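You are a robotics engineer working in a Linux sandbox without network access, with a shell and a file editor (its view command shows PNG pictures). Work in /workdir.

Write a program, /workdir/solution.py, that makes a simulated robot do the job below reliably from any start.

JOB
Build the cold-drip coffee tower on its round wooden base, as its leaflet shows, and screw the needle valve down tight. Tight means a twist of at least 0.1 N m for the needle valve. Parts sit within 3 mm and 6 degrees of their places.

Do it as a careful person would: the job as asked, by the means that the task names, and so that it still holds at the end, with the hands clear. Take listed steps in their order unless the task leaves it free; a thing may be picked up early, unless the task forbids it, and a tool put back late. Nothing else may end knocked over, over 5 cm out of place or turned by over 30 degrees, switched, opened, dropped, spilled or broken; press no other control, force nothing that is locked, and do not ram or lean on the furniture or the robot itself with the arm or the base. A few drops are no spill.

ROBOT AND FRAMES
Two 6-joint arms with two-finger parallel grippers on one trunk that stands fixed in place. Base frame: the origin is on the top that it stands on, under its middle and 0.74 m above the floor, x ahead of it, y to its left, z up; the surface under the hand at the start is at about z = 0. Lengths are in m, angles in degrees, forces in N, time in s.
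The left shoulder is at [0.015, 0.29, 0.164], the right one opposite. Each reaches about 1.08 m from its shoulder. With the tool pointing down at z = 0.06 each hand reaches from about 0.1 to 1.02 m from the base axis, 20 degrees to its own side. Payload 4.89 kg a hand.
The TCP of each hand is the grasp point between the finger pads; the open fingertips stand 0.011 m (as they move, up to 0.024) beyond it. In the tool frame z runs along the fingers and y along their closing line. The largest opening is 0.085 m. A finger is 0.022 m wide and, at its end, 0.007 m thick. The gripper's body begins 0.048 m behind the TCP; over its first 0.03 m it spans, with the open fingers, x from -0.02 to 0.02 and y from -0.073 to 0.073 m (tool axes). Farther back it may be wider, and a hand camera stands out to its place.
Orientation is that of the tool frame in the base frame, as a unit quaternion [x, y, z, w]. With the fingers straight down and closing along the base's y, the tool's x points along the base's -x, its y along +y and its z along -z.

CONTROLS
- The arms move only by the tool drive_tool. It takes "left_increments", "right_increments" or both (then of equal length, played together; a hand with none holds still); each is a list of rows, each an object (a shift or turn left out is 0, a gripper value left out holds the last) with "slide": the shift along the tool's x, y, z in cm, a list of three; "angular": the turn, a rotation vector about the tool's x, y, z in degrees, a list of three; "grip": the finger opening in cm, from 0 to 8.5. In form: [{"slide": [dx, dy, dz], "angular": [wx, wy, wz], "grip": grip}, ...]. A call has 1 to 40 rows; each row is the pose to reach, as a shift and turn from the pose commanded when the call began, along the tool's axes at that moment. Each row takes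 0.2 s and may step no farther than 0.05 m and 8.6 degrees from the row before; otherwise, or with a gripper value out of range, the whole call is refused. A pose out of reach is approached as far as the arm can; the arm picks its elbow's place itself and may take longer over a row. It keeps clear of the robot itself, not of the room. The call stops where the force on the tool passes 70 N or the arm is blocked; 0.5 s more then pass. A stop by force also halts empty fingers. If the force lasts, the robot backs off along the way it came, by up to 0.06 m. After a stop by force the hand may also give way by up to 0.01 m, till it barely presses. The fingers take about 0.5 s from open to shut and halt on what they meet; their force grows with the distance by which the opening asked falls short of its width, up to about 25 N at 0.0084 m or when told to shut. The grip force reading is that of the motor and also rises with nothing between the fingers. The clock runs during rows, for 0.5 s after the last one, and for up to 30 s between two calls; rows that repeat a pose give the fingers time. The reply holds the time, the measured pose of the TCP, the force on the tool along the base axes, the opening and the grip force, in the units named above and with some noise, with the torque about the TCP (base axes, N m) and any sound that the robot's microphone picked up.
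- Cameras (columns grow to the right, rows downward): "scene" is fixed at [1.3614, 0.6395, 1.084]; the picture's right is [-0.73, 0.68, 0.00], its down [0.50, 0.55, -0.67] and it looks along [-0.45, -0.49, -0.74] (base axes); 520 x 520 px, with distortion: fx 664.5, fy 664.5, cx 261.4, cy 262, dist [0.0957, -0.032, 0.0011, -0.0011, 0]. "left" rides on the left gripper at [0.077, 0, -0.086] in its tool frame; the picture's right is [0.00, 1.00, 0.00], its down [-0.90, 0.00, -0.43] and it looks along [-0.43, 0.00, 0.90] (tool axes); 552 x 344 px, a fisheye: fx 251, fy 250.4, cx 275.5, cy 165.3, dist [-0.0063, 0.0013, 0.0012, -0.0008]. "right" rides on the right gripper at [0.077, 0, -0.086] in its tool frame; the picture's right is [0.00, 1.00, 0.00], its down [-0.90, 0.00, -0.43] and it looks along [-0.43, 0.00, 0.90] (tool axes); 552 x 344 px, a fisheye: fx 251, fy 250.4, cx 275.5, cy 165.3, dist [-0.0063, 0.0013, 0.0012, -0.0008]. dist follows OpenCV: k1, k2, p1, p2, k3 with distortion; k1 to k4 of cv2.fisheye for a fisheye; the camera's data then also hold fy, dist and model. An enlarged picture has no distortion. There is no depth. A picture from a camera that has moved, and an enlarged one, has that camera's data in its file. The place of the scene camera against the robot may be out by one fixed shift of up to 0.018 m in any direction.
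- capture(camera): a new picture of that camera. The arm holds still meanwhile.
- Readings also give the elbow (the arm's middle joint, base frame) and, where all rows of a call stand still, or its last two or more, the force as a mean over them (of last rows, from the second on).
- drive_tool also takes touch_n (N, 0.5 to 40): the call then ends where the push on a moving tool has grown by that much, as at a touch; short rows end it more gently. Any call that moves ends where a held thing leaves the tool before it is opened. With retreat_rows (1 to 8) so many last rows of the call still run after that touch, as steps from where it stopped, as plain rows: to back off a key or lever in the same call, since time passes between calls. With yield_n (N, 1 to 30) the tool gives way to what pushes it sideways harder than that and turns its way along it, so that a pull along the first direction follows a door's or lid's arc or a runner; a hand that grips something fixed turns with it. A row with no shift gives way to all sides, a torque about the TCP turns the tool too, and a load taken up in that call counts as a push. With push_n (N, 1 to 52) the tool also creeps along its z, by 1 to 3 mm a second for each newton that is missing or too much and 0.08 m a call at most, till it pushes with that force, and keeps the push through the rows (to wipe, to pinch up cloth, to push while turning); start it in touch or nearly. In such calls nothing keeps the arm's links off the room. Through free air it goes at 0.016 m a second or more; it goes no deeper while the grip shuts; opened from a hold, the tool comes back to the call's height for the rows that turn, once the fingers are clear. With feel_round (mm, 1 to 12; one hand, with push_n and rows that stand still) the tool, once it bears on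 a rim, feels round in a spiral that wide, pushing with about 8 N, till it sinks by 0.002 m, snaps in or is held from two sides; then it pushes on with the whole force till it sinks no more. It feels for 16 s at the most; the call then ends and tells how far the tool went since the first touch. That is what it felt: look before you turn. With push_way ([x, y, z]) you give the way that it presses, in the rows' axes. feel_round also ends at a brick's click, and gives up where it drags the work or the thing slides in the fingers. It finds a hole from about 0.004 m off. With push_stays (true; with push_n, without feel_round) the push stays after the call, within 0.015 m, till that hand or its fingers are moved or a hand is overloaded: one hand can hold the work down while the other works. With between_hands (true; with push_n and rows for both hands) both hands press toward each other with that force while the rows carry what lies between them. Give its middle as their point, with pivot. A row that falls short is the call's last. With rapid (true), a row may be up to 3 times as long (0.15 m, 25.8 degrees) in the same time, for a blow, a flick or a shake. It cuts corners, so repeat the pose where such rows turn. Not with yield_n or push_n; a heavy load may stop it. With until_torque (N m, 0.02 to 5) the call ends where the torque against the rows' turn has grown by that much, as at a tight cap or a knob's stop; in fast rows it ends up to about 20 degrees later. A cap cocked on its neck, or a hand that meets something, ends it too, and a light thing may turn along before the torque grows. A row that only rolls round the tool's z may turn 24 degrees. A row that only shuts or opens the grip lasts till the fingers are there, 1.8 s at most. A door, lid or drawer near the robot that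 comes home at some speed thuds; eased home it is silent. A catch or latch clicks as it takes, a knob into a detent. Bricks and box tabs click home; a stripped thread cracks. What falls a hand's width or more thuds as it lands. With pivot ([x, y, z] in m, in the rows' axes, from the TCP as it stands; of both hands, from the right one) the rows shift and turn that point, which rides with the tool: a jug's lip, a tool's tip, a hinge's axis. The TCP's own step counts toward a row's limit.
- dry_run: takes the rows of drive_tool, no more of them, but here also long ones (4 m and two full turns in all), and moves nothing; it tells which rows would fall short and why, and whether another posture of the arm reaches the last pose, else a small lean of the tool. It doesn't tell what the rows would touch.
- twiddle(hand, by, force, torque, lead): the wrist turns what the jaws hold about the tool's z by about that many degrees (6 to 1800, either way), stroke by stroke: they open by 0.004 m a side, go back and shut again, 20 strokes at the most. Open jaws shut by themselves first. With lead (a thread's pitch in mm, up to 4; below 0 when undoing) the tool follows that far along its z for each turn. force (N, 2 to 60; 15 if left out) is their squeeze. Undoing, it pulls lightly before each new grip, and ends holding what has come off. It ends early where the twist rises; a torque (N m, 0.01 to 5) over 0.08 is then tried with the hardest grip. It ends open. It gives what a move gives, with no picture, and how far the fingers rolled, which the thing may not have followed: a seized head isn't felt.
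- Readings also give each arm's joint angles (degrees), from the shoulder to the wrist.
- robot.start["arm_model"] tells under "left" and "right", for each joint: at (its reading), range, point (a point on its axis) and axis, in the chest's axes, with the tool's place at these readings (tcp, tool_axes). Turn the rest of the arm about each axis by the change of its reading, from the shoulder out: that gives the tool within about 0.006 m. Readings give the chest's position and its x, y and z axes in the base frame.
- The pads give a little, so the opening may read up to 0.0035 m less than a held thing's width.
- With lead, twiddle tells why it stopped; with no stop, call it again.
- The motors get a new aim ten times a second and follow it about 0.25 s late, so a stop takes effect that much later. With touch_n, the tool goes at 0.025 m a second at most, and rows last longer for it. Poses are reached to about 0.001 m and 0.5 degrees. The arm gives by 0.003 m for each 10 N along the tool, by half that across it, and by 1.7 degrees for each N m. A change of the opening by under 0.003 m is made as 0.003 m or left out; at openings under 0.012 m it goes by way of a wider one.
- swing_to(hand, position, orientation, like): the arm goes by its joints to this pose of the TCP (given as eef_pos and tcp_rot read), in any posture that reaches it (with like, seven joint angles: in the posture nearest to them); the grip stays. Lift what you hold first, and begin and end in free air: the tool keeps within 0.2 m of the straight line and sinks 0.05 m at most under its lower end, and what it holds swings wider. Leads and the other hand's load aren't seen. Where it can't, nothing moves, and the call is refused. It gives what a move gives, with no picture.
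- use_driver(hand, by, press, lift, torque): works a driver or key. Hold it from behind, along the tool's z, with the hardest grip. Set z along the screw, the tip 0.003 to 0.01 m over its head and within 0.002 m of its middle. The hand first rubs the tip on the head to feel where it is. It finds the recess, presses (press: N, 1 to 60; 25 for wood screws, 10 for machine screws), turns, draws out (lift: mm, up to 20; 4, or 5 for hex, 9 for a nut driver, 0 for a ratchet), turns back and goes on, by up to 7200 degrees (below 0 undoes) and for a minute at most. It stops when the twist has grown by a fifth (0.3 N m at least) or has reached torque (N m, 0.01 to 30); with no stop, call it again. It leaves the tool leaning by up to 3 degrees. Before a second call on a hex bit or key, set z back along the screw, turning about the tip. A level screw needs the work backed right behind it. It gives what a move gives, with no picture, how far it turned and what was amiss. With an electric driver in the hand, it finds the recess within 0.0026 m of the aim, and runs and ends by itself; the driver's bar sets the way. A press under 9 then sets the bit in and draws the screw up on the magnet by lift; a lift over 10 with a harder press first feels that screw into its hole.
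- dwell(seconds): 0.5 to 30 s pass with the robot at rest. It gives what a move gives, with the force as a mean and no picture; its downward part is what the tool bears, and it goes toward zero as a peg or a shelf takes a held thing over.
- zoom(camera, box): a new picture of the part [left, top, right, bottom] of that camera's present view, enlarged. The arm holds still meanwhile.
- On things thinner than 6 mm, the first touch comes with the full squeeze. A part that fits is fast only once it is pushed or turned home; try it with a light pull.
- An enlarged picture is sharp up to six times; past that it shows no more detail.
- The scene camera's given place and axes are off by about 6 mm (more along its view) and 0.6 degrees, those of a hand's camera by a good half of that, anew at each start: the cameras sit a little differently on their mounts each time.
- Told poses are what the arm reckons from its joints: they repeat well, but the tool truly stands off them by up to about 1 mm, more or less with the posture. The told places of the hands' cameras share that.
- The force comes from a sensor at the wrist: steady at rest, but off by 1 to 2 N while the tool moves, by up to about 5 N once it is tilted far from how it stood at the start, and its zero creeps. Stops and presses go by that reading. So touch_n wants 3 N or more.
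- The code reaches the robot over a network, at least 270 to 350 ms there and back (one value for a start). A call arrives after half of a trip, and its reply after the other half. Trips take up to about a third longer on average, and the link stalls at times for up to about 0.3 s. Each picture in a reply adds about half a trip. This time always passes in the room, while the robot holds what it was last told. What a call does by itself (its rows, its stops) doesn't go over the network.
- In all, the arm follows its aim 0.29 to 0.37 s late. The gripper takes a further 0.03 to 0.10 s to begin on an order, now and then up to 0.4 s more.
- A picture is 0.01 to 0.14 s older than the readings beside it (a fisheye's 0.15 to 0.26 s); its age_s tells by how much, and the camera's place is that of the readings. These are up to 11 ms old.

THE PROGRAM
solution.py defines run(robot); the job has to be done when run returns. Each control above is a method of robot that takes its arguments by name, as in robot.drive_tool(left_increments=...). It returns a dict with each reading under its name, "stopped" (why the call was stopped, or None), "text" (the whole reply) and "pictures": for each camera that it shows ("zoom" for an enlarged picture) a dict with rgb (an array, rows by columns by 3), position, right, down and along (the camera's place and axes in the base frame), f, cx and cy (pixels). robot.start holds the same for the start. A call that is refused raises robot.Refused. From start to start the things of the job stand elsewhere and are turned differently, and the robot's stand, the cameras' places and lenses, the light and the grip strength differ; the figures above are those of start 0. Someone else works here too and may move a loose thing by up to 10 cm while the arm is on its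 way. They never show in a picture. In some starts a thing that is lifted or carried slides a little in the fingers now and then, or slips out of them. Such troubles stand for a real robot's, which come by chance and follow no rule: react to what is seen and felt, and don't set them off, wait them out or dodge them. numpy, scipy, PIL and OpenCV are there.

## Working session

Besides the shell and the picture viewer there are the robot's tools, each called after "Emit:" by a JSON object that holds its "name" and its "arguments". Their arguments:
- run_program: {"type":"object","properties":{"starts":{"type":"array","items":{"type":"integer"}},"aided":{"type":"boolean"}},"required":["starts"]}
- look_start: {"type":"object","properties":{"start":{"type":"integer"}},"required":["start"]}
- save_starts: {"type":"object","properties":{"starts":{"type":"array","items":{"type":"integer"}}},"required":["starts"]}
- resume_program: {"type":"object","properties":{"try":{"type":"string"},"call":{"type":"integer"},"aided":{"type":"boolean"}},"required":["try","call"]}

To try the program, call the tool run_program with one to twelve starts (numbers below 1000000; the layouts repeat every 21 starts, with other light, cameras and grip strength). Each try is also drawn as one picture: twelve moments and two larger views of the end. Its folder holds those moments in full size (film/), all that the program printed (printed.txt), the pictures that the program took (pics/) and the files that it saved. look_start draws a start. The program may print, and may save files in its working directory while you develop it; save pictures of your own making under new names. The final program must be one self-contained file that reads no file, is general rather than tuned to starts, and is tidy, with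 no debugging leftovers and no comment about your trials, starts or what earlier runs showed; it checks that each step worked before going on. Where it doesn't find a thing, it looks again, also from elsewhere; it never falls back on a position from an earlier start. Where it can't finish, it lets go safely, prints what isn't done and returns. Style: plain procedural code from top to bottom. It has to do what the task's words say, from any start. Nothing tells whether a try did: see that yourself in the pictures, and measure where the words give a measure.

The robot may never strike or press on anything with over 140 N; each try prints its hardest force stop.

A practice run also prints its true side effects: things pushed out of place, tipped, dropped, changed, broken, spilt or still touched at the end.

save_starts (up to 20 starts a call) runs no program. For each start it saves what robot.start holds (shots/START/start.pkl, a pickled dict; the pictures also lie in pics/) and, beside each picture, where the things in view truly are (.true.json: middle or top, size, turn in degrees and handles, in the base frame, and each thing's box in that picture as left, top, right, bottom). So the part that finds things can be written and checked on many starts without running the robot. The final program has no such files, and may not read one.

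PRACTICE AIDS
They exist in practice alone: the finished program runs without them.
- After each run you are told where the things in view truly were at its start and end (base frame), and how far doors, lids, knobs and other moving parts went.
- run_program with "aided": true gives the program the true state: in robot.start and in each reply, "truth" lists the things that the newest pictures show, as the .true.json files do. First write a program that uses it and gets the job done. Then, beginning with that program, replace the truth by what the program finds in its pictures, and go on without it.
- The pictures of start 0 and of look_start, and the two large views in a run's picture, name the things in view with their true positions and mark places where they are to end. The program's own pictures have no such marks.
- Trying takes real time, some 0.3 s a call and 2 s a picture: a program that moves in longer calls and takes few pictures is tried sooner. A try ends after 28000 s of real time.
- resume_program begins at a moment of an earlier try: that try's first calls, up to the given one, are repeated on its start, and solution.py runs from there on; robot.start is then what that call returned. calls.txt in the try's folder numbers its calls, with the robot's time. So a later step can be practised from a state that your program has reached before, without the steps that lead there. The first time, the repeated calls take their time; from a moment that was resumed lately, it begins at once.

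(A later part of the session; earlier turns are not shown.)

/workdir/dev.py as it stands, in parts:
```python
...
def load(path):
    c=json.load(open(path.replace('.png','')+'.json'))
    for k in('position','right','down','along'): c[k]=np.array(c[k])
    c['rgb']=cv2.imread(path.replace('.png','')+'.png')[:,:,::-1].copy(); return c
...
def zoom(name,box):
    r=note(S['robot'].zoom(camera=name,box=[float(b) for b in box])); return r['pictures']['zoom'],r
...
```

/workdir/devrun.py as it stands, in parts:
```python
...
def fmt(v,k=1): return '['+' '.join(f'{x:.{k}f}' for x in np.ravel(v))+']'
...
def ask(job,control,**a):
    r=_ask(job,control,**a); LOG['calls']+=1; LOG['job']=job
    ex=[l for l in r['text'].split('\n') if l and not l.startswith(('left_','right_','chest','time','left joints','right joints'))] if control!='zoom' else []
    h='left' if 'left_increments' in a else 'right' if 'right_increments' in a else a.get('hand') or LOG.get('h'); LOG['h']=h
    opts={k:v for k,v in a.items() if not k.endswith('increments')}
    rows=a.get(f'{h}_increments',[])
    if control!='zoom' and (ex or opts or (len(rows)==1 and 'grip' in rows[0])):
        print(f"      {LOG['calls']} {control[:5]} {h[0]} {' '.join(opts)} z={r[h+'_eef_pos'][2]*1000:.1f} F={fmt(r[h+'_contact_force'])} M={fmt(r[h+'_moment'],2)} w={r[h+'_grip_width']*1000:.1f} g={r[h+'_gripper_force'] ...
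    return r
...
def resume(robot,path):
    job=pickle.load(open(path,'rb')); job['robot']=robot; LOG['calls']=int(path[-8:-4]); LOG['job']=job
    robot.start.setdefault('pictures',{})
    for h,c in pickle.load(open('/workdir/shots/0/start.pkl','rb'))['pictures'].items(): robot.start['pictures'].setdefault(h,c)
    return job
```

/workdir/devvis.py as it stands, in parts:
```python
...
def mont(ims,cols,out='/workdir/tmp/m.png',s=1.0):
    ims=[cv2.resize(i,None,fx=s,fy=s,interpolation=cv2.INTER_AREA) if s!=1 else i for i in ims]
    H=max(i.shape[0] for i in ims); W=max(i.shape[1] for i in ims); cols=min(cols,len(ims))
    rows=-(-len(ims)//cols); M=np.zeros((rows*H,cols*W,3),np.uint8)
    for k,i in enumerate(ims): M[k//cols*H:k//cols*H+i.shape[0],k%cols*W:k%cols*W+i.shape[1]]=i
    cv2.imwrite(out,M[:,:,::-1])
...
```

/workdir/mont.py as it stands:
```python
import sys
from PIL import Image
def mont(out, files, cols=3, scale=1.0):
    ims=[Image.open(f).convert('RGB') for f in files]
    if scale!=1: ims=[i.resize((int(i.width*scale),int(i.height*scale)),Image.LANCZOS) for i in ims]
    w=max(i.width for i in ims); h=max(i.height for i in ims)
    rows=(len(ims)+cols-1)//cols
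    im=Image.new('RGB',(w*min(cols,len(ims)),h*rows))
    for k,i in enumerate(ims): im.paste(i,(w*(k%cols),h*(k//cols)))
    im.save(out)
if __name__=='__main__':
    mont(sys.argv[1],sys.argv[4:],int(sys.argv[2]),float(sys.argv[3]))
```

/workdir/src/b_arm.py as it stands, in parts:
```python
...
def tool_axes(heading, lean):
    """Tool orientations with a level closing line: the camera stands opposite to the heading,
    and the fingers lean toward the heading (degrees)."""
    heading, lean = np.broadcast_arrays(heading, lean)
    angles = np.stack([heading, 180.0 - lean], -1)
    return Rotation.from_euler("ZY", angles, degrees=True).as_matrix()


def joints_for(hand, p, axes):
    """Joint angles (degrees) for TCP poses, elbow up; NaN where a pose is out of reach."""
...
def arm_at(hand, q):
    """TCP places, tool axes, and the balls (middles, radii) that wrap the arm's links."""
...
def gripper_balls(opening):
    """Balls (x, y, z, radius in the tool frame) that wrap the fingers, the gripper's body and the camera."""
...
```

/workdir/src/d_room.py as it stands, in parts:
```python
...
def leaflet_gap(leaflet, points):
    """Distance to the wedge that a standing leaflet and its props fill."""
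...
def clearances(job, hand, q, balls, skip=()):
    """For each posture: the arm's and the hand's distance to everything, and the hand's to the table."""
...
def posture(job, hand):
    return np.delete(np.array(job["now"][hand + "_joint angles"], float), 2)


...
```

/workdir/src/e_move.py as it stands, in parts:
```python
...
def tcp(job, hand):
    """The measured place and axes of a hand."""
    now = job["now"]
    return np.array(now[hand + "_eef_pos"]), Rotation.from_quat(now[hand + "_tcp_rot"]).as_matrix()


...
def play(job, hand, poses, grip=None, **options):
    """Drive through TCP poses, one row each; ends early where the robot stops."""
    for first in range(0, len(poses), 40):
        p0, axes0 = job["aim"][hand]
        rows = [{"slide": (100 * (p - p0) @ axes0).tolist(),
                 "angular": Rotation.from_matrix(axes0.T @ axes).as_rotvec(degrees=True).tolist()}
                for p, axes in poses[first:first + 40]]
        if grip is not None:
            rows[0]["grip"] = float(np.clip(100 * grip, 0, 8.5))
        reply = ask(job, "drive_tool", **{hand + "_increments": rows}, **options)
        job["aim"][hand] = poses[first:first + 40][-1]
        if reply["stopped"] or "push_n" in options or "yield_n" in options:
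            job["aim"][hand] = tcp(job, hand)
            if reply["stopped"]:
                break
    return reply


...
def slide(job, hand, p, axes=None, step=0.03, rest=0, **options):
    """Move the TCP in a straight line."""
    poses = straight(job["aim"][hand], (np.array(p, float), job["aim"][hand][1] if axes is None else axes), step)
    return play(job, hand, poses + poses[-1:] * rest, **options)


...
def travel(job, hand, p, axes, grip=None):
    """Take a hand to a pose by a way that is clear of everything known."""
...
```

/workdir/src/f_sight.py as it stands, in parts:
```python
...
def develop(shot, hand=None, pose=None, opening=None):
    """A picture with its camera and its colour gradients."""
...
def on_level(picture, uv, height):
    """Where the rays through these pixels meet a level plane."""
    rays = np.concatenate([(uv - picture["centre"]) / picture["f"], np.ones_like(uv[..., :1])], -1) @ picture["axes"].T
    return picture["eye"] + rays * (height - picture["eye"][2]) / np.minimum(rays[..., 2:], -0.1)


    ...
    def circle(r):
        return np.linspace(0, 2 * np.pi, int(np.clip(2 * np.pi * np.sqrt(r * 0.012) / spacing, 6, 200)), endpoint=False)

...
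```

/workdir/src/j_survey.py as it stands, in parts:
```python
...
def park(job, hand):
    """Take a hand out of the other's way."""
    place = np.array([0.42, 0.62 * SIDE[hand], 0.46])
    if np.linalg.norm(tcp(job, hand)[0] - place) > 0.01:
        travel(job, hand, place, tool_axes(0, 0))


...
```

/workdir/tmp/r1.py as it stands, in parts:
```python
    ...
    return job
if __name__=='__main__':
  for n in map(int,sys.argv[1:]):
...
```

View /workdir/runs/014_start2/film.png

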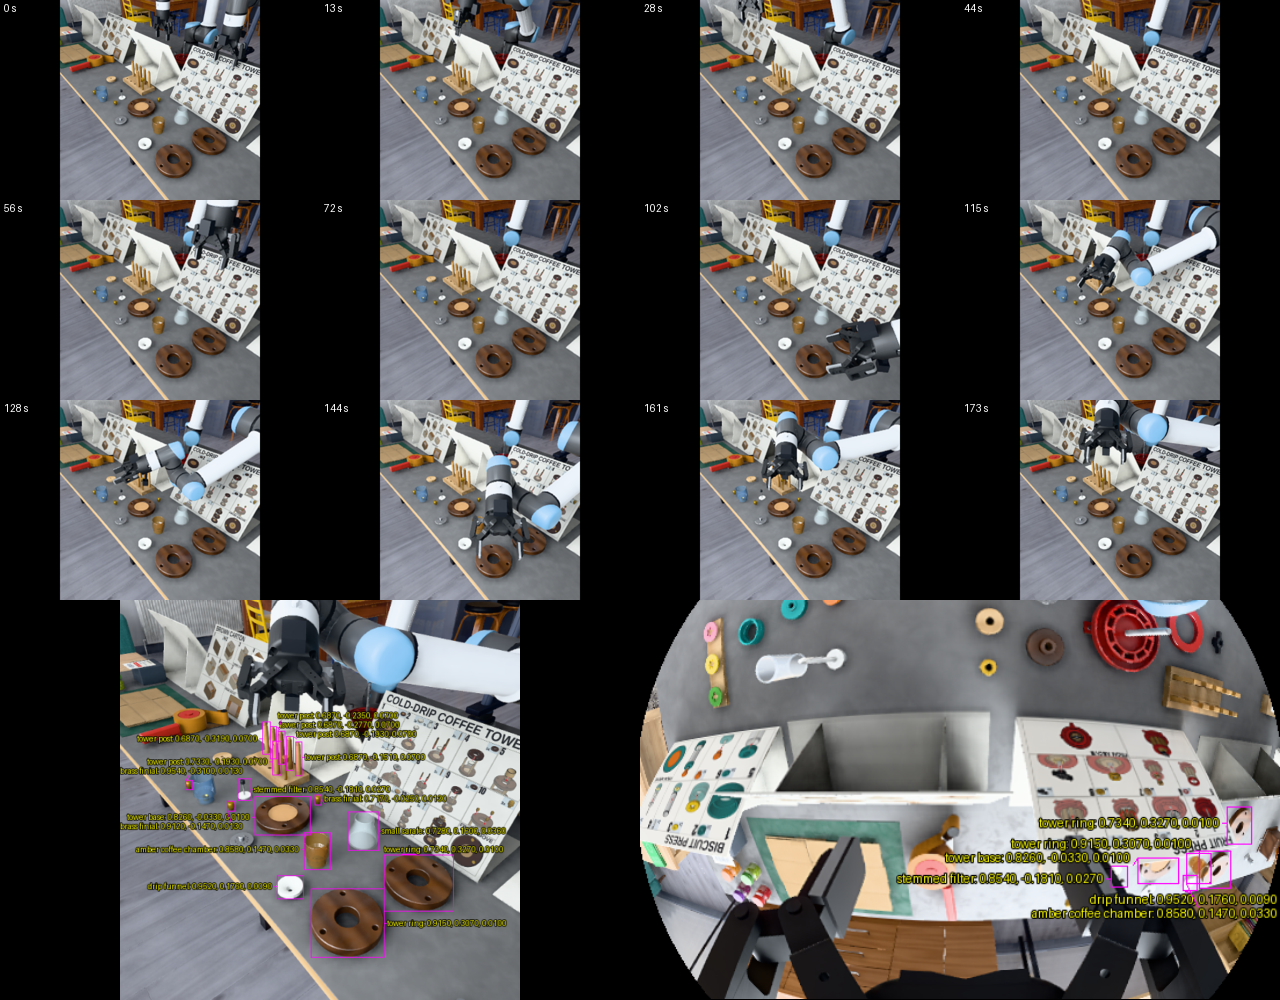

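```bash
cd /workdir; ls runs/013_start2/pics | head -50 | tr '\n' ' '; ./py mont.py tmp/m.png 2 1.0 $(ls runs/013_start2/pics/*zoom.png | sed -n '13,14p;27,28p')
```

```text
000_left.json 000_left.png 000_right.json 000_right.png 000_scene.json 000_scene.png 006_zoom.json 006_zoom.png 008_zoom.json 008_zoom.png 009_zoom.json 009_zoom.png 010_zoom.json 010_zoom.png 013_zoom.json 013_zoom.png 014_zoom.json 014_zoom.png 015_zoom.json 015_zoom.png 016_zoom.json 016_zoom.png 019_zoom.json 019_zoom.png 020_zoom.json 020_zoom.png 021_zoom.json 021_zoom.png 022_zoom.json 022_zoom.png 025_zoom.json 025_zoom.png 027_zoom.json 027_zoom.png 032_zoom.json 032_zoom.png 033_zoom.json 033_zoom.png 034_zoom.json 034_zoom.png 035_zoom.json 035_zoom.png 038_zoom.json 038_zoom.png 039_zoom.json 039_zoom.png 040_zoom.json 040_zoom.png 041_zoom.json 041_zoom.png 
```

View /workdir/tmp/m.png

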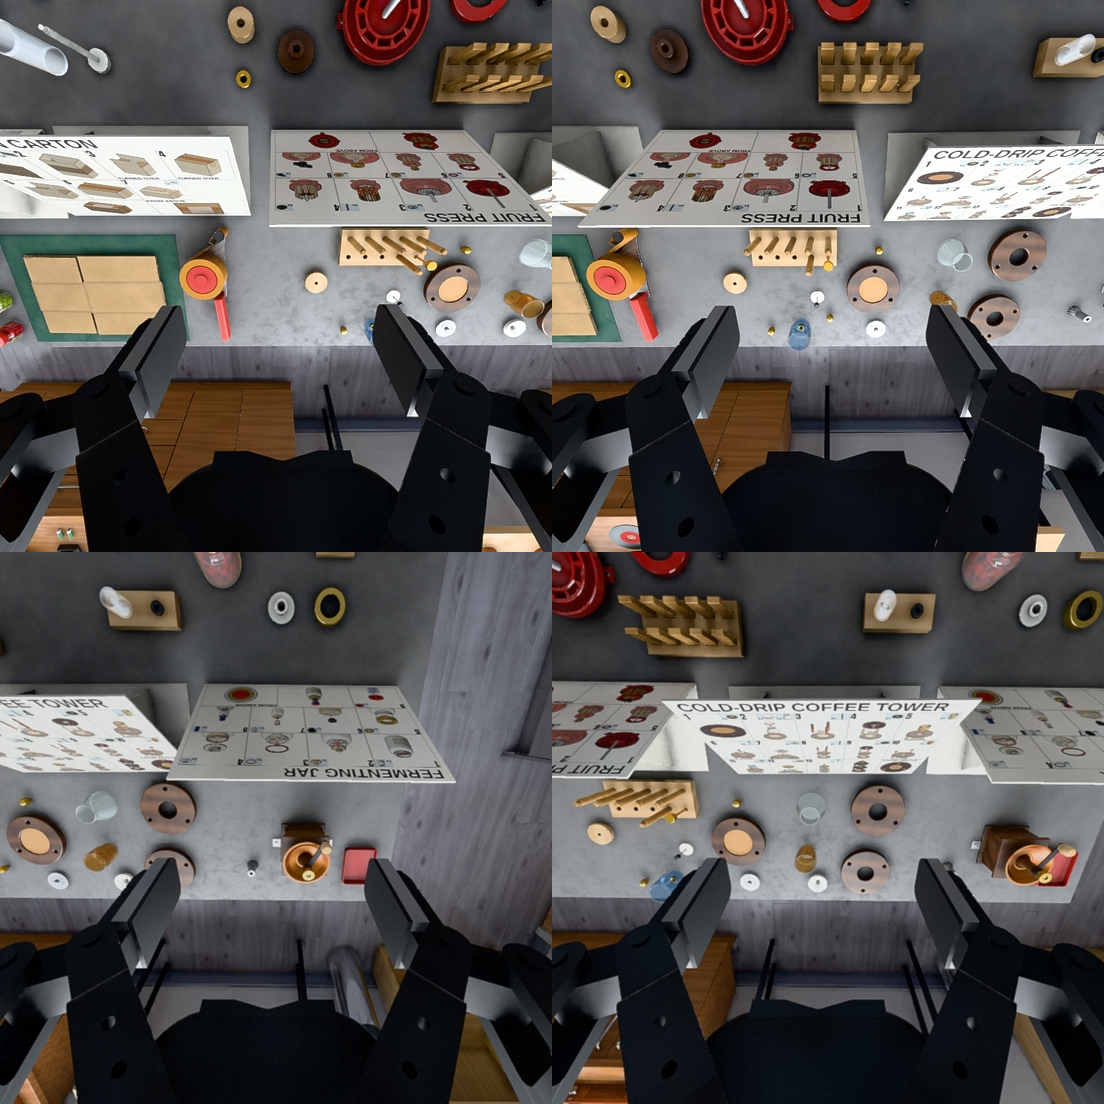

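```bash
cd /workdir; python3 - <<'E'
s=open('src/e_move.py').read()
s=s.replace('''        job["aim"][hand] = poses[first:first + 40][-1]
''','''        job["aim"][hand] = poses[first:first + 40][-1]
        if "out of reach" in reply["text"]:
            reply["stopped"] = reply["stopped"] or "out of reach"
''')
open('src/e_move.py','w').write(s)
s=open('devrun.py').read()
s=s.replace("'time','left joints','right joints'))]","'time','left joints','right joints','hardest press','stops so far'))]")
open('devrun.py','w').write(s)
E
cat > tmp/e1.py <<'E'
from devrun import *
def ridge_pts(l): return l['foot']+np.c_[np.zeros(85),np.linspace(-.21,.21,85),np.full(85,LEAFLET_HEIGHT)]@l['axes'].T
def gaps(job,h,q):
    _,_,links,radii=arm_at(h,q); G_=np.array([leaflet_gap(l,links)-radii for l in job['leaflets']])
    return G_.min(0)
def configs(job,seed):
    rng=np.random.default_rng(seed); out={}; Z=np.arange(0.36,0.125,-0.002)
    for _ in range(5000):
        h=str(rng.choice(list(SIDE))); x,y=rng.uniform(0.7,1.14),rng.uniform(-0.45,0.35); A=tool_axes(rng.uniform(-50,50),rng.uniform(0,88))
        q=joints_for(h,np.c_[x+0*Z,y+0*Z,Z],np.repeat(A[None],len(Z),0))
        ok=~np.isnan(q).any(1)
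        if not ok.all() or q[:,0].max()>30 or q[:,2].min()<20: continue
        g=gaps(job,h,q); m=g.min(1)
        if m[0]<0.04 or m[-1]>-0.006: continue
        k=np.argmax(m<0)
        if h=='left' and q[k,0]<3 and q[k,1]>55: continue
        a,n,t=clearances(job,h,q[:k+4],gripper_balls(0.085))
        if n.min()<0.02: continue
        b=int(g[k].argmin()); key=(h,b//2*2)
        out.setdefault(key,[]).append((x,y,A,Z,m))
    return out
def dry(job,h,q):
    q0=posture(job,h); p0,A0=job['aim'][h]; P,A=arm_at(h,q0+(q-q0)*np.linspace(0,1,13)[1:,None])[:2]
    rows=[{"slide":(100*(p-p0)@A0).tolist(),"angular":Rotation.from_matrix(A0.T@a).as_rotvec(degrees=True).tolist()} for p,a in zip(P,A)]
    return job['robot'].dry_run(**{h+'_increments':rows})['text']
def go(robot):
    job=resume(robot,'/workdir/runs/013_start2/job0042.pkl'); job['aim']={h:tcp(job,h) for h in SIDE}
    for lift in (20,40,50,60,70):
        print('DRY pan',lift,dry(job,'left',np.array([60,lift,50,lift+50+30,90,0.]))[:330].replace('\n','|'))
    for q5 in (90,40,140):
      for q6 in (0,90,170):
        print('DRY q4',q5,q6,dry(job,'left',np.array([10,30,70,260,q5,q6*1.]))[:330].replace('\n','|'))
    print(posture(job,'left'))
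    C=configs(job,0); R=[]
    for key,L in sorted(C.items()):
        h=key[0]; park(job,OTHER[h])
        for x,y,A,Z,m in L[:2 if key[1]>=42 else 1]:
            try: travel(job,h,np.array([x,y,Z[np.argmax(m<0.04)]]),A)
            except Trouble: print('no way'); continue
            for c in np.arange(0.026 if key[1]>=40 or key[1]<24 else 0.010,-0.0061,-0.002):
                r=slide(job,h,np.array([x,y,Z[np.argmax(m<c)]]),step=0.006)
                hit=[l for l in r['text'].split('\n') if 'leant' in l]
                if hit or r['stopped']: break
            q=joints_for(h,*tcp(job,h)); g=gaps(job,h,q)[0]
            print('RES',key,fmt([x,y],2),f'c={c*1000:.1f} gap {g.min()*1000:.1f} ball {g.argmin()}',hit,fmt(q,0)); R.append((h,q[0],hit)); pickle.dump(R,open('res.pkl','wb'))
            slide(job,h,np.array([x,y,Z[0]]))
if __name__=='__main__':
    job=pickle.load(open('runs/013_start2/job0042.pkl','rb')); print({k:len(v) for k,v in sorted(configs(job,0).items())})
E
./py tmp/e1.py
```

```text
{('left', 20): 11, ('left', 22): 18, ('left', 24): 21, ('left', 26): 16, ('left', 28): 22, ('left', 30): 6, ('left', 32): 3, ('left', 34): 5, ('left', 36): 7, ('left', 38): 8, ('left', 40): 6, ('left', 44): 25, ('left', 46): 6, ('left', 48): 5, ('left', 50): 1, ('left', 52): 155, ('left', 54): 1, ('right', 26): 11, ('right', 28): 39, ('right', 30): 34, ('right', 32): 48, ('right', 34): 44, ('right', 36): 39, ('right', 38): 19, ('right', 40): 13, ('right', 42): 2, ('right', 44): 34, ('right', 46): 11, ('right', 48): 11, ('right', 50): 4, ('right', 52): 131, ('right', 54): 5}
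```

Emit:
{"name": "resume_program", "arguments": {"try": "013_start2", "call": 42, "aided": true}}

```text
start 2: the program ran to its end; ended at 634 s after 341 calls; force stops 0; side effects: none; picture: runs/015_start2/film.png
truly, at the start (base frame, m): tower base middle [0.826, -0.033, 0.01], turned 89.0 degrees; tower post middle [0.733, -0.193, 0.07], turned 90.0 degrees; tower post middle [0.687, -0.319, 0.07], turned 90.0 degrees; tower post middle [0.687, -0.277, 0.07], turned 90.0 degrees; tower post middle [0.687, -0.235, 0.07], turned 90.0 degrees; tower post middle [0.687, -0.193, 0.07], turned 90.0 degrees; tower post middle [0.687, -0.151, 0.07], turned 90.0 degrees; brass finial middle [0.954, -0.31, 0.013], turned 90.0 degrees; brass finial middle [0.717, -0.025, 0.013], turned -33.0 degrees; brass finial middle [0.912, -0.147, 0.013], turned 102.0 degrees; tower ring middle [0.915, 0.307, 0.01], turned -94.0 degrees; tower ring middle [0.734, 0.327, 0.01], turned 89.0 degrees; small carafe middle [0.728, 0.16, 0.036], turned 86.0 degrees; drip funnel middle [0.952, 0.176, 0.009], turned -66.0 degrees; amber coffee chamber middle [0.858, 0.147, 0.033], turned 82.0 degrees; stemmed filter middle [0.854, -0.181, 0.027], turned -59.0 degrees
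truly, at the end (base frame, m): tower base middle [0.826, -0.033, 0.01], turned 89.0 degrees; tower post middle [0.733, -0.193, 0.07], turned 90.0 degrees; tower post middle [0.687, -0.319, 0.07], turned 90.0 degrees; tower post middle [0.687, -0.277, 0.07], turned 90.0 degrees; tower post middle [0.687, -0.235, 0.07], turned 90.0 degrees; tower post middle [0.687, -0.193, 0.07], turned 90.0 degrees; tower post middle [0.687, -0.151, 0.07], turned 90.0 degrees; brass finial middle [0.954, -0.31, 0.013], turned 90.0 degrees; brass finial middle [0.717, -0.025, 0.013], turned -33.0 degrees; brass finial middle [0.912, -0.147, 0.013], turned 102.0 degrees; tower ring middle [0.915, 0.307, 0.01], turned -94.0 degrees; tower ring middle [0.734, 0.327, 0.01], turned 89.0 degrees; small carafe middle [0.728, 0.16, 0.036], turned 86.0 degrees; drip funnel middle [0.952, 0.176, 0.009], turned -66.0 degrees; amber coffee chamber middle [0.858, 0.147, 0.033], turned 82.0 degrees; stemmed filter middle [0.854, -0.181, 0.027], turned -59.0 degrees
      368 drive r  z=250.8 F=[-0.1 0.1 1.3] M=[-0.15 0.12 0.08] w=85.2 g=0 the right forearm leant on something, up to 62 N
RES ('right', 54) [0.77 -0.44] c=26.0 gap 31.2 ball 53 ['the right forearm leant on something, up to 62 N'] [-30 23 105 156 32 -58]
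      369 drive r  z=358.9 F=[0.4 0.4 0.8] M=[-0.13 0.12 0.07] w=85.2 g=0 the right forearm leant on something, up to 62 N
```

```bash
cd /workdir; grep -v "^      " runs/015_start2/log.txt | cut -c1-330
```

```text
DRY pan 20 every row is in reach
DRY pan 40 every row is in reach
DRY pan 50 every row is in reach
DRY pan 60 every row is in reach
DRY pan 70 every row is in reach
DRY q4 90 0 every row is in reach
DRY q4 90 90 every row is in reach
DRY q4 90 170 every row is in reach
DRY q4 40 0 every row is in reach
DRY q4 40 90 every row is in reach
DRY q4 40 170 every row is in reach
DRY q4 140 0 every row is in reach
DRY q4 140 90 left hand would fall short: row 11 (row 11: joint 3 at its end (1 is at the shoulder); short by 0.037 m and 216.0 degrees; another posture of the arm reaches the last pose)
DRY q4 140 170 left hand would fall short: row 9 (row 9: joint 3 at its end (1 is at the shoulder); short by 0.032 m and 245.0 degrees; another posture of the arm reaches the last pose)
[ 8.8 22.2 29.6 46.9 89.2  9.1]
RES ('left', 20) [1.00 0.04] c=20.0 gap 19.7 ball 22 ['the left forearm leant on something, up to 5 N'] [13 65 43 195 81 -1]
RES ('left', 22) [0.98 0.04] c=14.0 gap 14.0 ball 23 ['the left forearm leant on something, up to 9 N'] [16 64 48 200 94 0]
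RES ('left', 24) [0.95 0.18] c=-2.0 gap -2.4 ball 24 ['the left forearm leant on something, up to 12 N'] [15 63 63 199 121 9]
RES ('left', 26) [0.91 0.12] c=-2.0 gap -2.5 ball 27 ['the left forearm leant on something, up to 5 N'] [9 57 78 213 80 -2]
RES ('left', 28) [0.85 0.30] c=-4.0 gap -4.5 ball 29 ['the left forearm leant on something, up to 7 N'] [13 54 81 193 141 26]
RES ('left', 30) [0.79 -0.15] c=-4.0 gap -3.5 ball 29 ['the left forearm leant on something, up to 5 N'] [23 55 72 207 64 -5]
RES ('left', 32) [1.00 0.27] c=4.0 gap 4.4 ball 33 ['the left forearm leant on something, up to 7 N'] [-2 54 64 202 78 -1]
RES ('left', 34) [0.86 0.28] c=-4.0 gap -4.8 ball 33 ['the left forearm leant on something, up to 4 N'] [4 44 94 214 102 3]
RES ('left', 36) [0.96 0.27] c=10.0 gap 10.0 ball 37 ['the left forearm leant on something, up to 37 N'] [-2 46 76 190 80 -4]
RES ('left', 38) [0.94 0.29] c=10.0 gap 10.8 ball 39 ['the left forearm leant on something, up to 12 N'] [-5 42 80 188 70 -9]
RES ('left', 40) [0.91 0.25] c=14.0 gap 14.9 ball 44 ['the left forearm leant on something, up to 9 N'] [-0 38 86 185 79 -6]
RES ('left', 44) [0.86 0.26] c=14.0 gap 13.6 ball 44 ['the left forearm leant on something, up to 10 N'] [-3 31 92 180 74 -10]
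RES ('left', 44) [0.90 0.33] c=10.0 gap 10.7 ball 44 ['the left forearm leant on something, up to 6 N'] [-8 36 87 172 70 -17]
RES ('left', 46) [0.86 0.28] c=20.0 gap 20.4 ball 46 ['the left forearm leant on something, up to 9 N'] [-7 29 93 189 63 -12]
RES ('left', 46) [0.80 0.31] c=26.0 gap 26.5 ball 46 ['the left forearm leant on something, up to 20 N'] [-6 27 97 155 77 -21]
RES ('left', 48) [0.82 0.30] c=26.0 gap 27.2 ball 48 ['the left forearm leant on something, up to 27 N'] [-11 25 100 178 56 -24]
RES ('left', 48) [0.85 0.35] c=26.0 gap 26.0 ball 49 ['the left forearm leant on something, up to 17 N'] [-12 27 97 180 64 -16]
RES ('left', 50) [0.87 -0.11] c=-4.0 gap -4.3 ball 53 ['the left forearm leant on something, up to 11 N'] [30 60 58 178 108 10]
RES ('left', 52) [0.80 0.05] c=-6.0 gap -4.8 ball 52 ['the left forearm leant on something, up to 10 N'] [8 43 93 206 58 -11]
RES ('left', 52) [0.73 0.13] c=-6.0 gap -5.9 ball 52 [] [7 27 102 159 71 -30]
RES ('left', 54) [0.77 0.33] c=12.0 gap 11.9 ball 53 ['the left forearm leant on something, up to 15 N'] [-17 25 105 160 48 -48]
RES ('right', 26) [1.01 -0.29] c=6.0 gap 4.7 ball 27 ['the right forearm leant on something, up to 5 N'] [11 67 32 158 142 25]
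RES ('right', 28) [1.04 -0.23] c=4.0 gap 3.1 ball 30 ['the right forearm leant on something, up to 11 N'] [2 61 51 169 86 -3]
RES ('right', 30) [1.01 -0.08] c=4.0 gap 3.6 ball 30 ['the right forearm leant on something, up to 8 N'] [15 63 44 176 104 5]
RES ('right', 32) [0.96 -0.19] c=6.0 gap 4.0 ball 32 ['the right forearm leant on something, up to 5 N'] [15 57 56 163 128 28]
RES ('right', 34) [0.89 -0.04] c=6.0 gap 4.2 ball 35 ['the right forearm leant on something, up to 5 N'] [28 58 50 161 143 31]
RES ('right', 36) [0.90 -0.13] c=10.0 gap 8.3 ball 37 ['the right forearm leant on something, up to 12 N'] [21 51 65 173 132 24]
RES ('right', 38) [0.86 -0.03] c=10.0 gap 11.9 ball 38 ['the right forearm leant on something, up to 30 N'] [30 53 58 165 141 30]
RES ('right', 40) [0.80 0.14] c=20.0 gap 18.6 ball 41 ['the right forearm leant on something, up to 9 N'] [29 48 65 158 93 3]
RES ('right', 42) [0.91 -0.34] c=16.0 gap 15.4 ball 52 ['the right forearm leant on something, up to 11 N'] [-11 35 86 176 65 -17]
RES ('right', 42) [0.89 -0.41] c=16.0 gap 14.4 ball 52 ['the right forearm leant on something, up to 8 N'] [-10 35 86 164 85 -6]
RES ('right', 44) [0.77 -0.13] c=26.0 gap 26.1 ball 44 ['the right forearm leant on something, up to 29 N'] [3 26 99 168 62 -27]
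RES ('right', 44) [0.74 -0.14] c=26.0 gap 23.3 ball 44 ['the right forearm leant on something, up to 20 N'] [24 34 86 140 128 59]
RES ('right', 46) [0.83 0.09] c=12.0 gap 10.4 ball 47 ['the right forearm leant on something, up to 6 N'] [27 46 69 174 96 3]
RES ('right', 46) [0.79 -0.08] c=16.0 gap 13.0 ball 47 ['the right forearm leant on something, up to 10 N'] [27 41 75 148 132 47]
RES ('right', 48) [0.79 -0.01] c=10.0 gap 6.7 ball 48 ['the right forearm leant on something, up to 4 N'] [25 42 75 144 107 29]
RES ('right', 48) [0.79 0.07] c=16.0 gap 13.5 ball 52 ['the right forearm leant on something, up to 5 N'] [22 38 81 186 81 -4]
RES ('right', 50) [0.78 -0.40] c=26.0 gap 33.2 ball 52 ['the right forearm leant on something, up to 72 N'] [-23 21 105 191 43 -21]
RES ('right', 50) [0.77 -0.43] c=22.0 gap 21.7 ball 52 ['the right forearm leant on something, up to 4 N'] [-9 26 99 152 99 16]
RES ('right', 52) [0.81 -0.34] c=-4.0 gap -4.4 ball 52 ['the right forearm leant on something, up to 4 N'] [-12 28 107 195 64 -14]
RES ('right', 52) [0.83 -0.27] c=10.0 gap 10.0 ball 52 ['the right forearm leant on something, up to 7 N'] [-5 26 100 185 69 -13]
RES ('right', 54) [0.77 -0.36] c=26.0 gap 24.6 ball 44 ['the right forearm leant on something, up to 9 N'] [0 26 101 158 109 28]
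RES ('right', 54) [0.77 -0.44] c=26.0 gap 31.2 ball 53 ['the right forearm leant on something, up to 62 N'] [-30 23 105 156 32 -58]
```

```bash
cd /workdir; cat > tmp/e2.py <<'E'
from devvis import *
import re
job=pickle.load(open('runs/013_start2/job0042.pkl','rb')); R=pickle.load(open('runs/015_start2/res.pkl','rb'))
im=np.full((900,1600,3),255,np.uint8); S=2800
def frame(h,q):
    _,_,L,_=arm_at(h,q); e,w=L[0,16],L[0,43]; u=(w-e)/0.392; v=L[0,51]-L[0,44]; v/=np.linalg.norm(v); n=np.cross(u,v); n*=np.sign(n[2]); return e,np.c_[u,v,n]
def px(a,b,o): return (int(150+a*S),int(o-b*S))
for o in (200,650):
    cv2.line(im,px(0,0,o),px(.392,0,o),(0,0,0),1); cv2.circle(im,px(.392,0,o),int(.04*S),(0,0,0),1); cv2.circle(im,px(0,0,o),int(.058*S),(0,0,0),1)
    for d in (.04,.05,.06,.07): cv2.line(im,px(0,-d,o),px(.48,-d,o),(200,200,200),1)
D=[]
for h,q,hit in R:
    if not hit: continue
    F=int(re.search(r'(\d+) N',hit[0]).group(1)); e,A=frame(h,q)
    for i,l in enumerate(job['leaflets']):
        P=l['foot']+np.c_[np.zeros(841),np.linspace(-.21,.21,841),np.full(841,LEAFLET_HEIGHT)]@l['axes'].T
        P=(P-e)@A; m=(abs(P[:,1])<0.07)&(P[:,0]<0.48)&(P[:,2]>-0.1)
        if m.any():
            k=np.flatnonzero(m); c=(255,0,0) if F>16 else (0,150,0) if i==3 else (0,0,255) if i==0 else (200,0,200)
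            for p in P[k[::10]]: cv2.circle(im,px(p[0],p[2],200),3 if abs(p[1])<0.004 else 1,c,-1); cv2.circle(im,px(p[0],p[1],650),1,c,-1)
            j=k[abs(P[k,1]).argmin()]; print(h[0],i,F,(P[j]*1000).round(0),'slope',(np.diff(P[[k[0],k[-1]]],axis=0)[0]*1000).round(0))
mont([im],1)
E
./py tmp/e2.py
```

```text
l 3 5 [ 86.   0. -60.] slope [ -31. -139.  -10.]
l 3 9 [100.   0. -54.] slope [ -38. -140.  -16.]
l 3 12 [119.  -0. -38.] slope [ -31. -139.  -22.]
l 3 5 [158.  -0. -38.] slope [ -14. -124.  -14.]
l 3 7 [187.   0. -36.] slope [ -24. -140.  -24.]
l 3 5 [191.  -0. -37.] slope [ -49. -139.  -38.]
l 1 7 [242. -12. -43.] slope [-2. 58. -1.]
l 3 7 [152.  27. -92.] slope [  1. -43.   0.]
l 3 4 [251.   0. -35.] slope [ -5. -90.  -6.]
l 1 37 [304. -15. -48.] slope [-1. 55. -1.]
l 1 12 [330.  -0. -51.] slope [-7. 89. -4.]
l 1 9 [363. -27. -48.] slope [-0. 42. -0.]
l 1 10 [414.  -8. -51.] slope [-2. 62. -1.]
l 1 6 [382.   0. -54.] slope [-14. 116.  -9.]
l 1 9 [427.   0. -51.] slope [-11. 106.  -7.]
l 1 20 [446.   0. -44.] slope [-8. 95. -6.]
l 1 27 [463.  -0. -26.] slope [-23. 139. -16.]
l 1 17 [454.  -0. -39.] slope [-25. 139. -16.]
l 3 11 [178.   0. -37.] slope [ -73. -139.  -38.]
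l 3 10 [263.  -0. -41.] slope [ -14. -122.  -14.]
l 1 15 [477.   0.  22.] slope [-20.  84. -16.]
r 0 5 [164.  -0. -45.] slope [ -26. -139.   -4.]
r 0 11 [196.   0. -43.] slope [  -4. -139.   -2.]
r 0 8 [201.   0. -44.] slope [ -35. -139.  -11.]
r 0 5 [235.  -0. -44.] slope [ -34. -140.  -15.]
r 0 5 [277.  -0. -45.] slope [ -51. -101.  -17.]
r 0 12 [297.  -0. -49.] slope [ -47. -140.  -23.]
r 0 30 [321.   0. -53.] slope [-45. -84. -17.]
r 0 9 [352.   0. -60.] slope [-46. -90. -19.]
r 0 11 [388.   4. -61.] slope [ 11. -66.   7.]
r 2 11 [378.   0. -67.] slope [ 12. -71.   7.]
r 0 8 [390.   1. -62.] slope [ 11. -69.   7.]
r 2 8 [380.  -2. -68.] slope [ 11. -68.   7.]
r 0 29 [451.   0. -35.] slope [  -6. -140.   -4.]
r 0 20 [433.   0. -52.] slope [ -53. -140.  -30.]
r 0 6 [356.   0. -60.] slope [ -53. -115.  -24.]
r 0 10 [393.  -0. -61.] slope [ -51. -113.  -25.]
r 0 4 [374.  -0. -61.] slope [ -57. -139.  -28.]
r 0 5 [398.   0. -61.] slope [ -50. -140.  -27.]
r 0 4 [457.   0. -34.] slope [ 11. -82.   8.]
r 2 4 [449. -14. -40.] slope [  8. -56.   5.]
r 0 4 [440.  18.  48.] slope [  8. -52.   8.]
r 2 4 [434.   0.  42.] slope [ 13. -85.  13.]
r 0 7 [454.  -0. -27.] slope [   9. -118.    7.]
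r 2 7 [447. -49. -31.] slope [  2. -20.   1.]
r 0 9 [454.  -0. -24.] slope [  -0. -139.   -0.]
```

View /workdir/tmp/m.png

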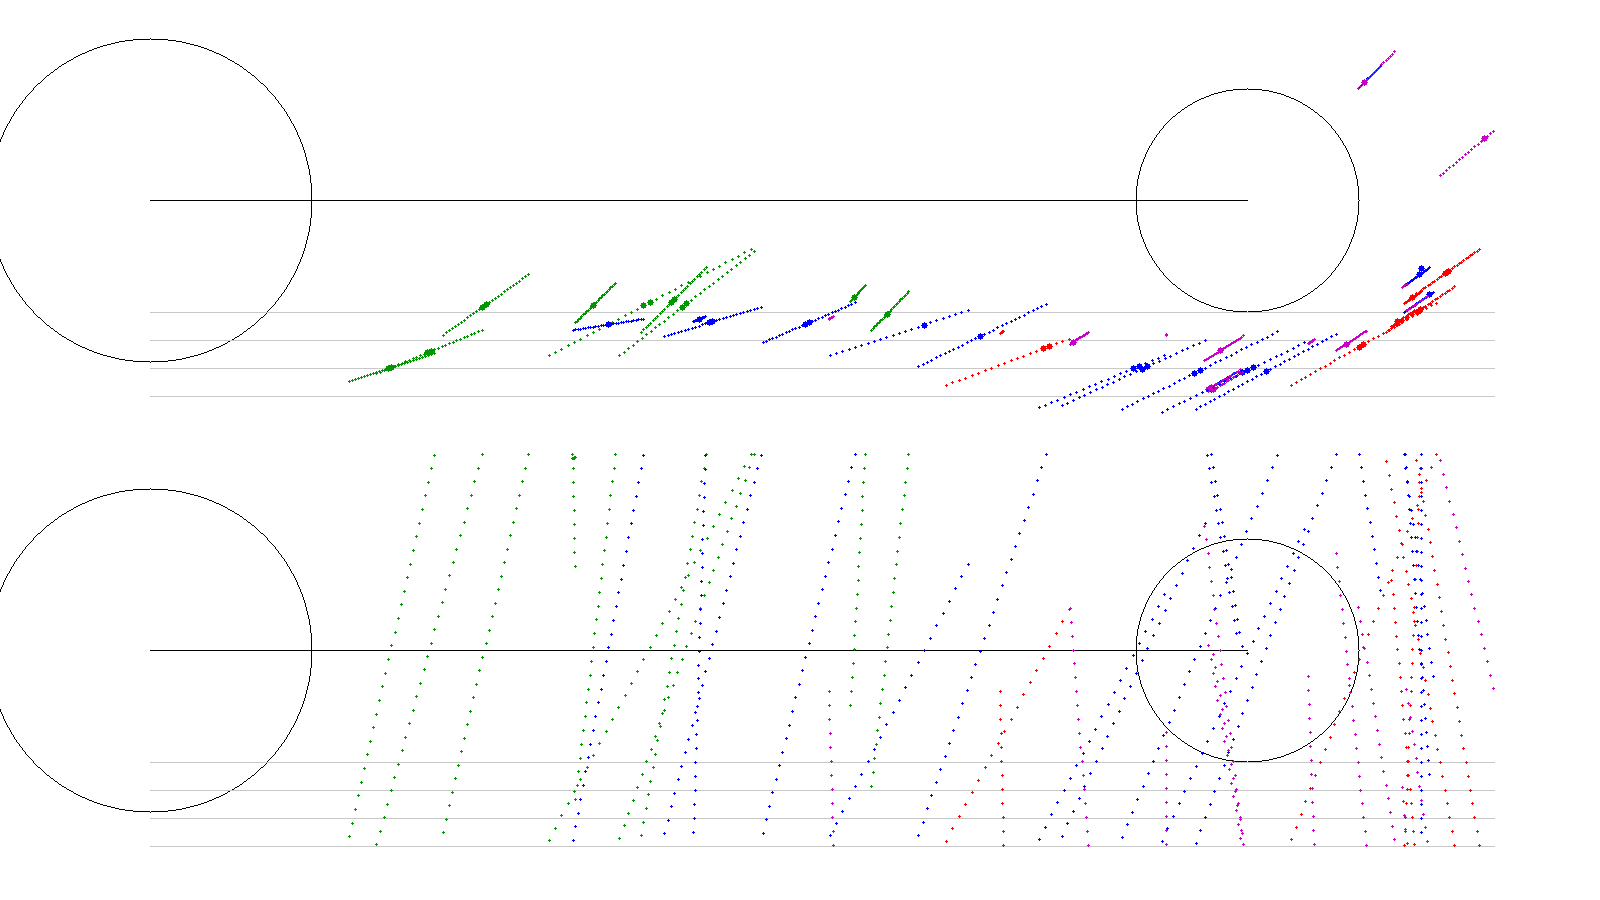

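```bash
cd /workdir
cat > tmp/e3.py <<'E'
from devvis import *
from PIL import Image
import glob,json
def pics(run):
    out=[]
    for f in sorted(glob.glob(f'runs/{run}/pics/*zoom.png')):
        c=json.load(open(f[:-3]+'json')); c['rgb']=np.array(Image.open(f).convert('RGB')); out.append(develop(c))
    return out
if __name__=='__main__':
  ims=[]
  for run in ('013_start2','013_start9','013_start6','010_start19','010_start11','010_start0'):
    P=pics(run); hi=[p for p in P if p['eye'][2]>0.6][:4]
    for p in hi[1:]: ims.append(p['rgb'][:200].astype(np.uint8))
  mont(ims,3)
E
./py tmp/e3.py
```

```text
(no output)
```

View /workdir/tmp/m.png

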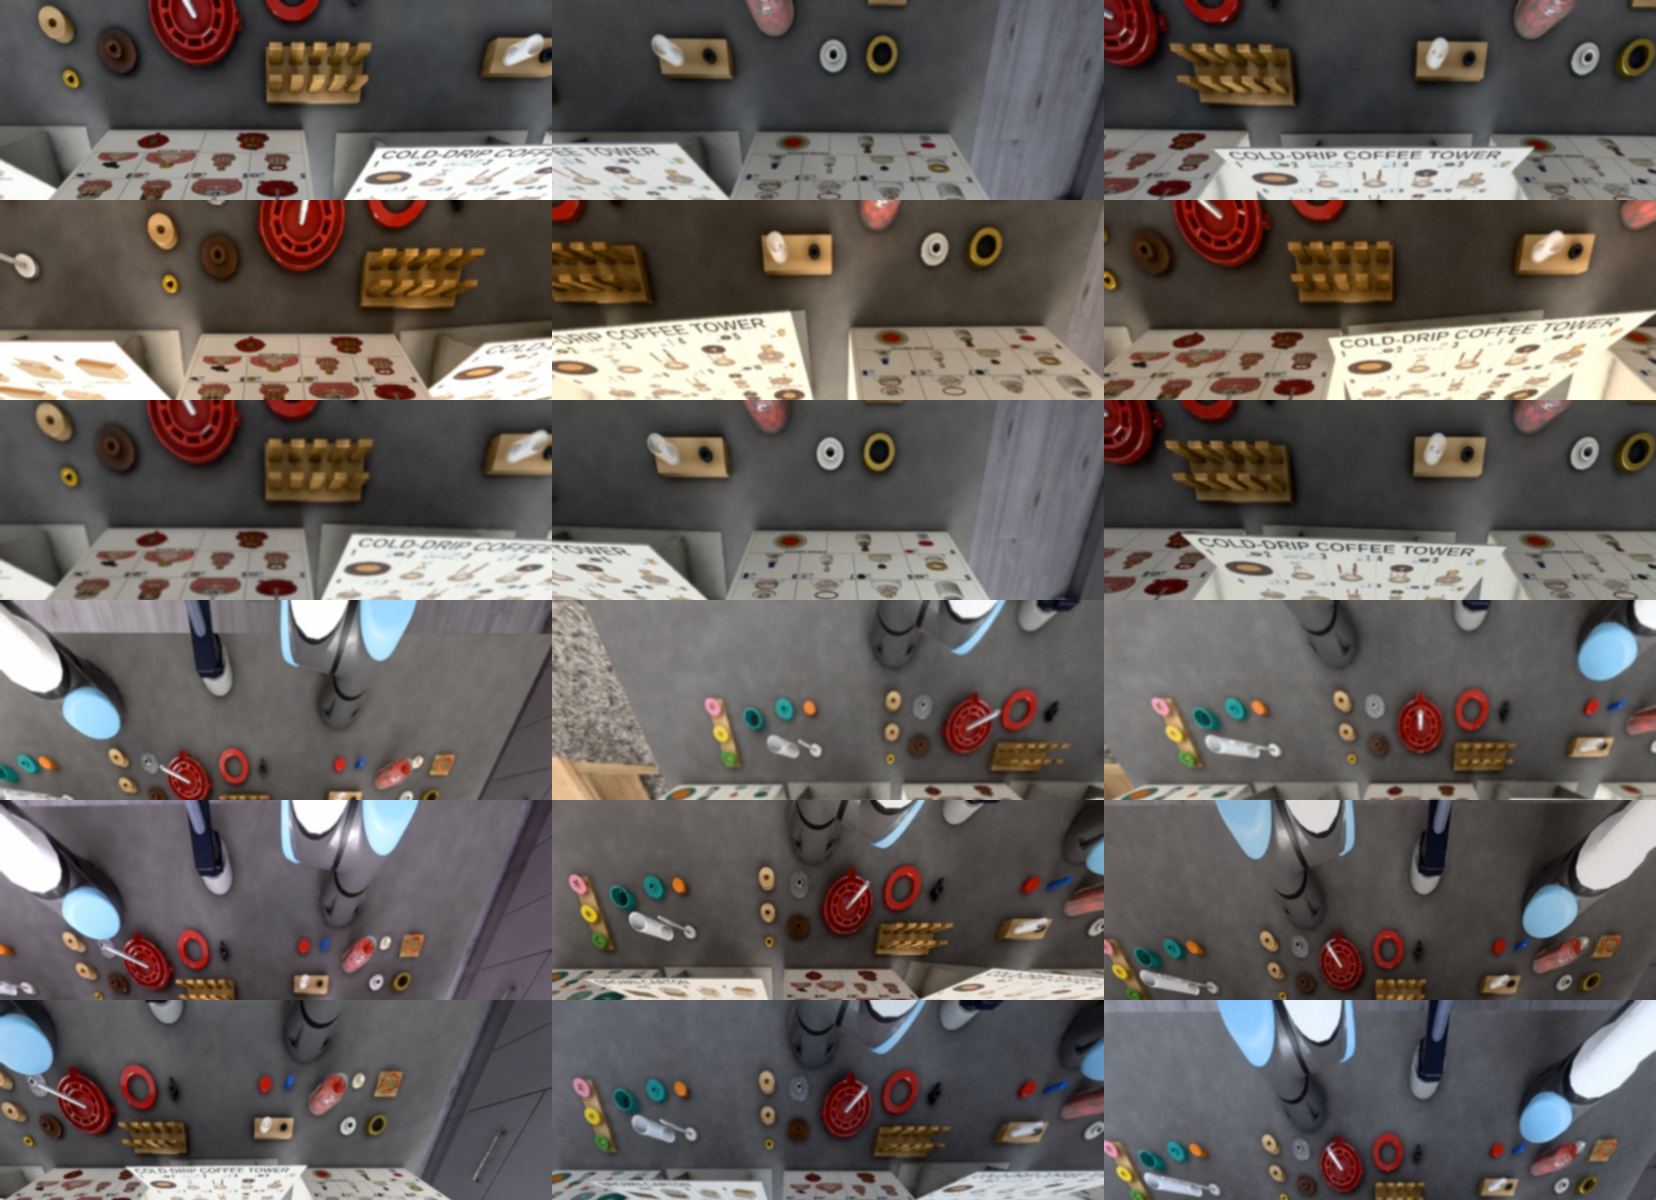

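```bash
cd /workdir; cat > tmp/e4.py <<'E'
from e3 import *
def tri2(obs):
    A=np.zeros((3,3)); b=np.zeros(3); R=[]
    for p,uv in obs:
        d=np.r_[(np.array(uv)-p['centre'])/p['f'],1]@p['axes'].T; d/=np.linalg.norm(d); M=np.eye(3)-np.outer(d,d); A+=M; b+=M@p['eye']; R.append((M,p['eye']))
    x=np.linalg.solve(A,b); return x.round(3),[round(np.linalg.norm(M@(x-e))*1000,1) for M,e in R]
P=[p for p in pics('013_start2') if p['eye'][2]>0.6][:4]
print('airlock',tri2([(P[1],(537,41)),(P[2],(107,42)),(P[3],(334,44))]))
print('airlock foot',on_level(P[3],np.array([330.,61]),0.03))
print('slat',tri2([(P[1],(367,46)),(P[3],(160,48))]),tri2([(P[1],(274,46)),(P[3],(72,47))]))
P=[p for p in pics('010_start0') if p['eye'][2]>0.6]
print([p['eye'].round(2) for p in P])
mont([p['rgb'][:230].astype(np.uint8) for p in P],2,s=1.4)
E
PYTHONPATH=tmp ./py tmp/e4.py; cat py
```

```text
#!/bin/bash
cd /workdir; export OMP_NUM_THREADS=1 OPENBLAS_NUM_THREADS=1; PYTHONPATH=/workdir:$PYTHONPATH exec python3 "$@"Traceback (most recent call last):
  File "/workdir/tmp/e4.py", line 1, in <module>
    from e3 import *
  File "/workdir/tmp/e3.py", line 1, in <module>
    from devvis import *
  File "/workdir/devvis.py", line 1, in <module>
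    from devjob import *
  File "/workdir/devjob.py", line 2, in <module>
    from dev import np,cv2,json,pickle,time,project,ray,onz,tri,load
  File "/workdir/dev.py", line 2, in <module>
    import numpy as np, cv2, json, pickle, time
ModuleNotFoundError: No module named 'cv2'
```

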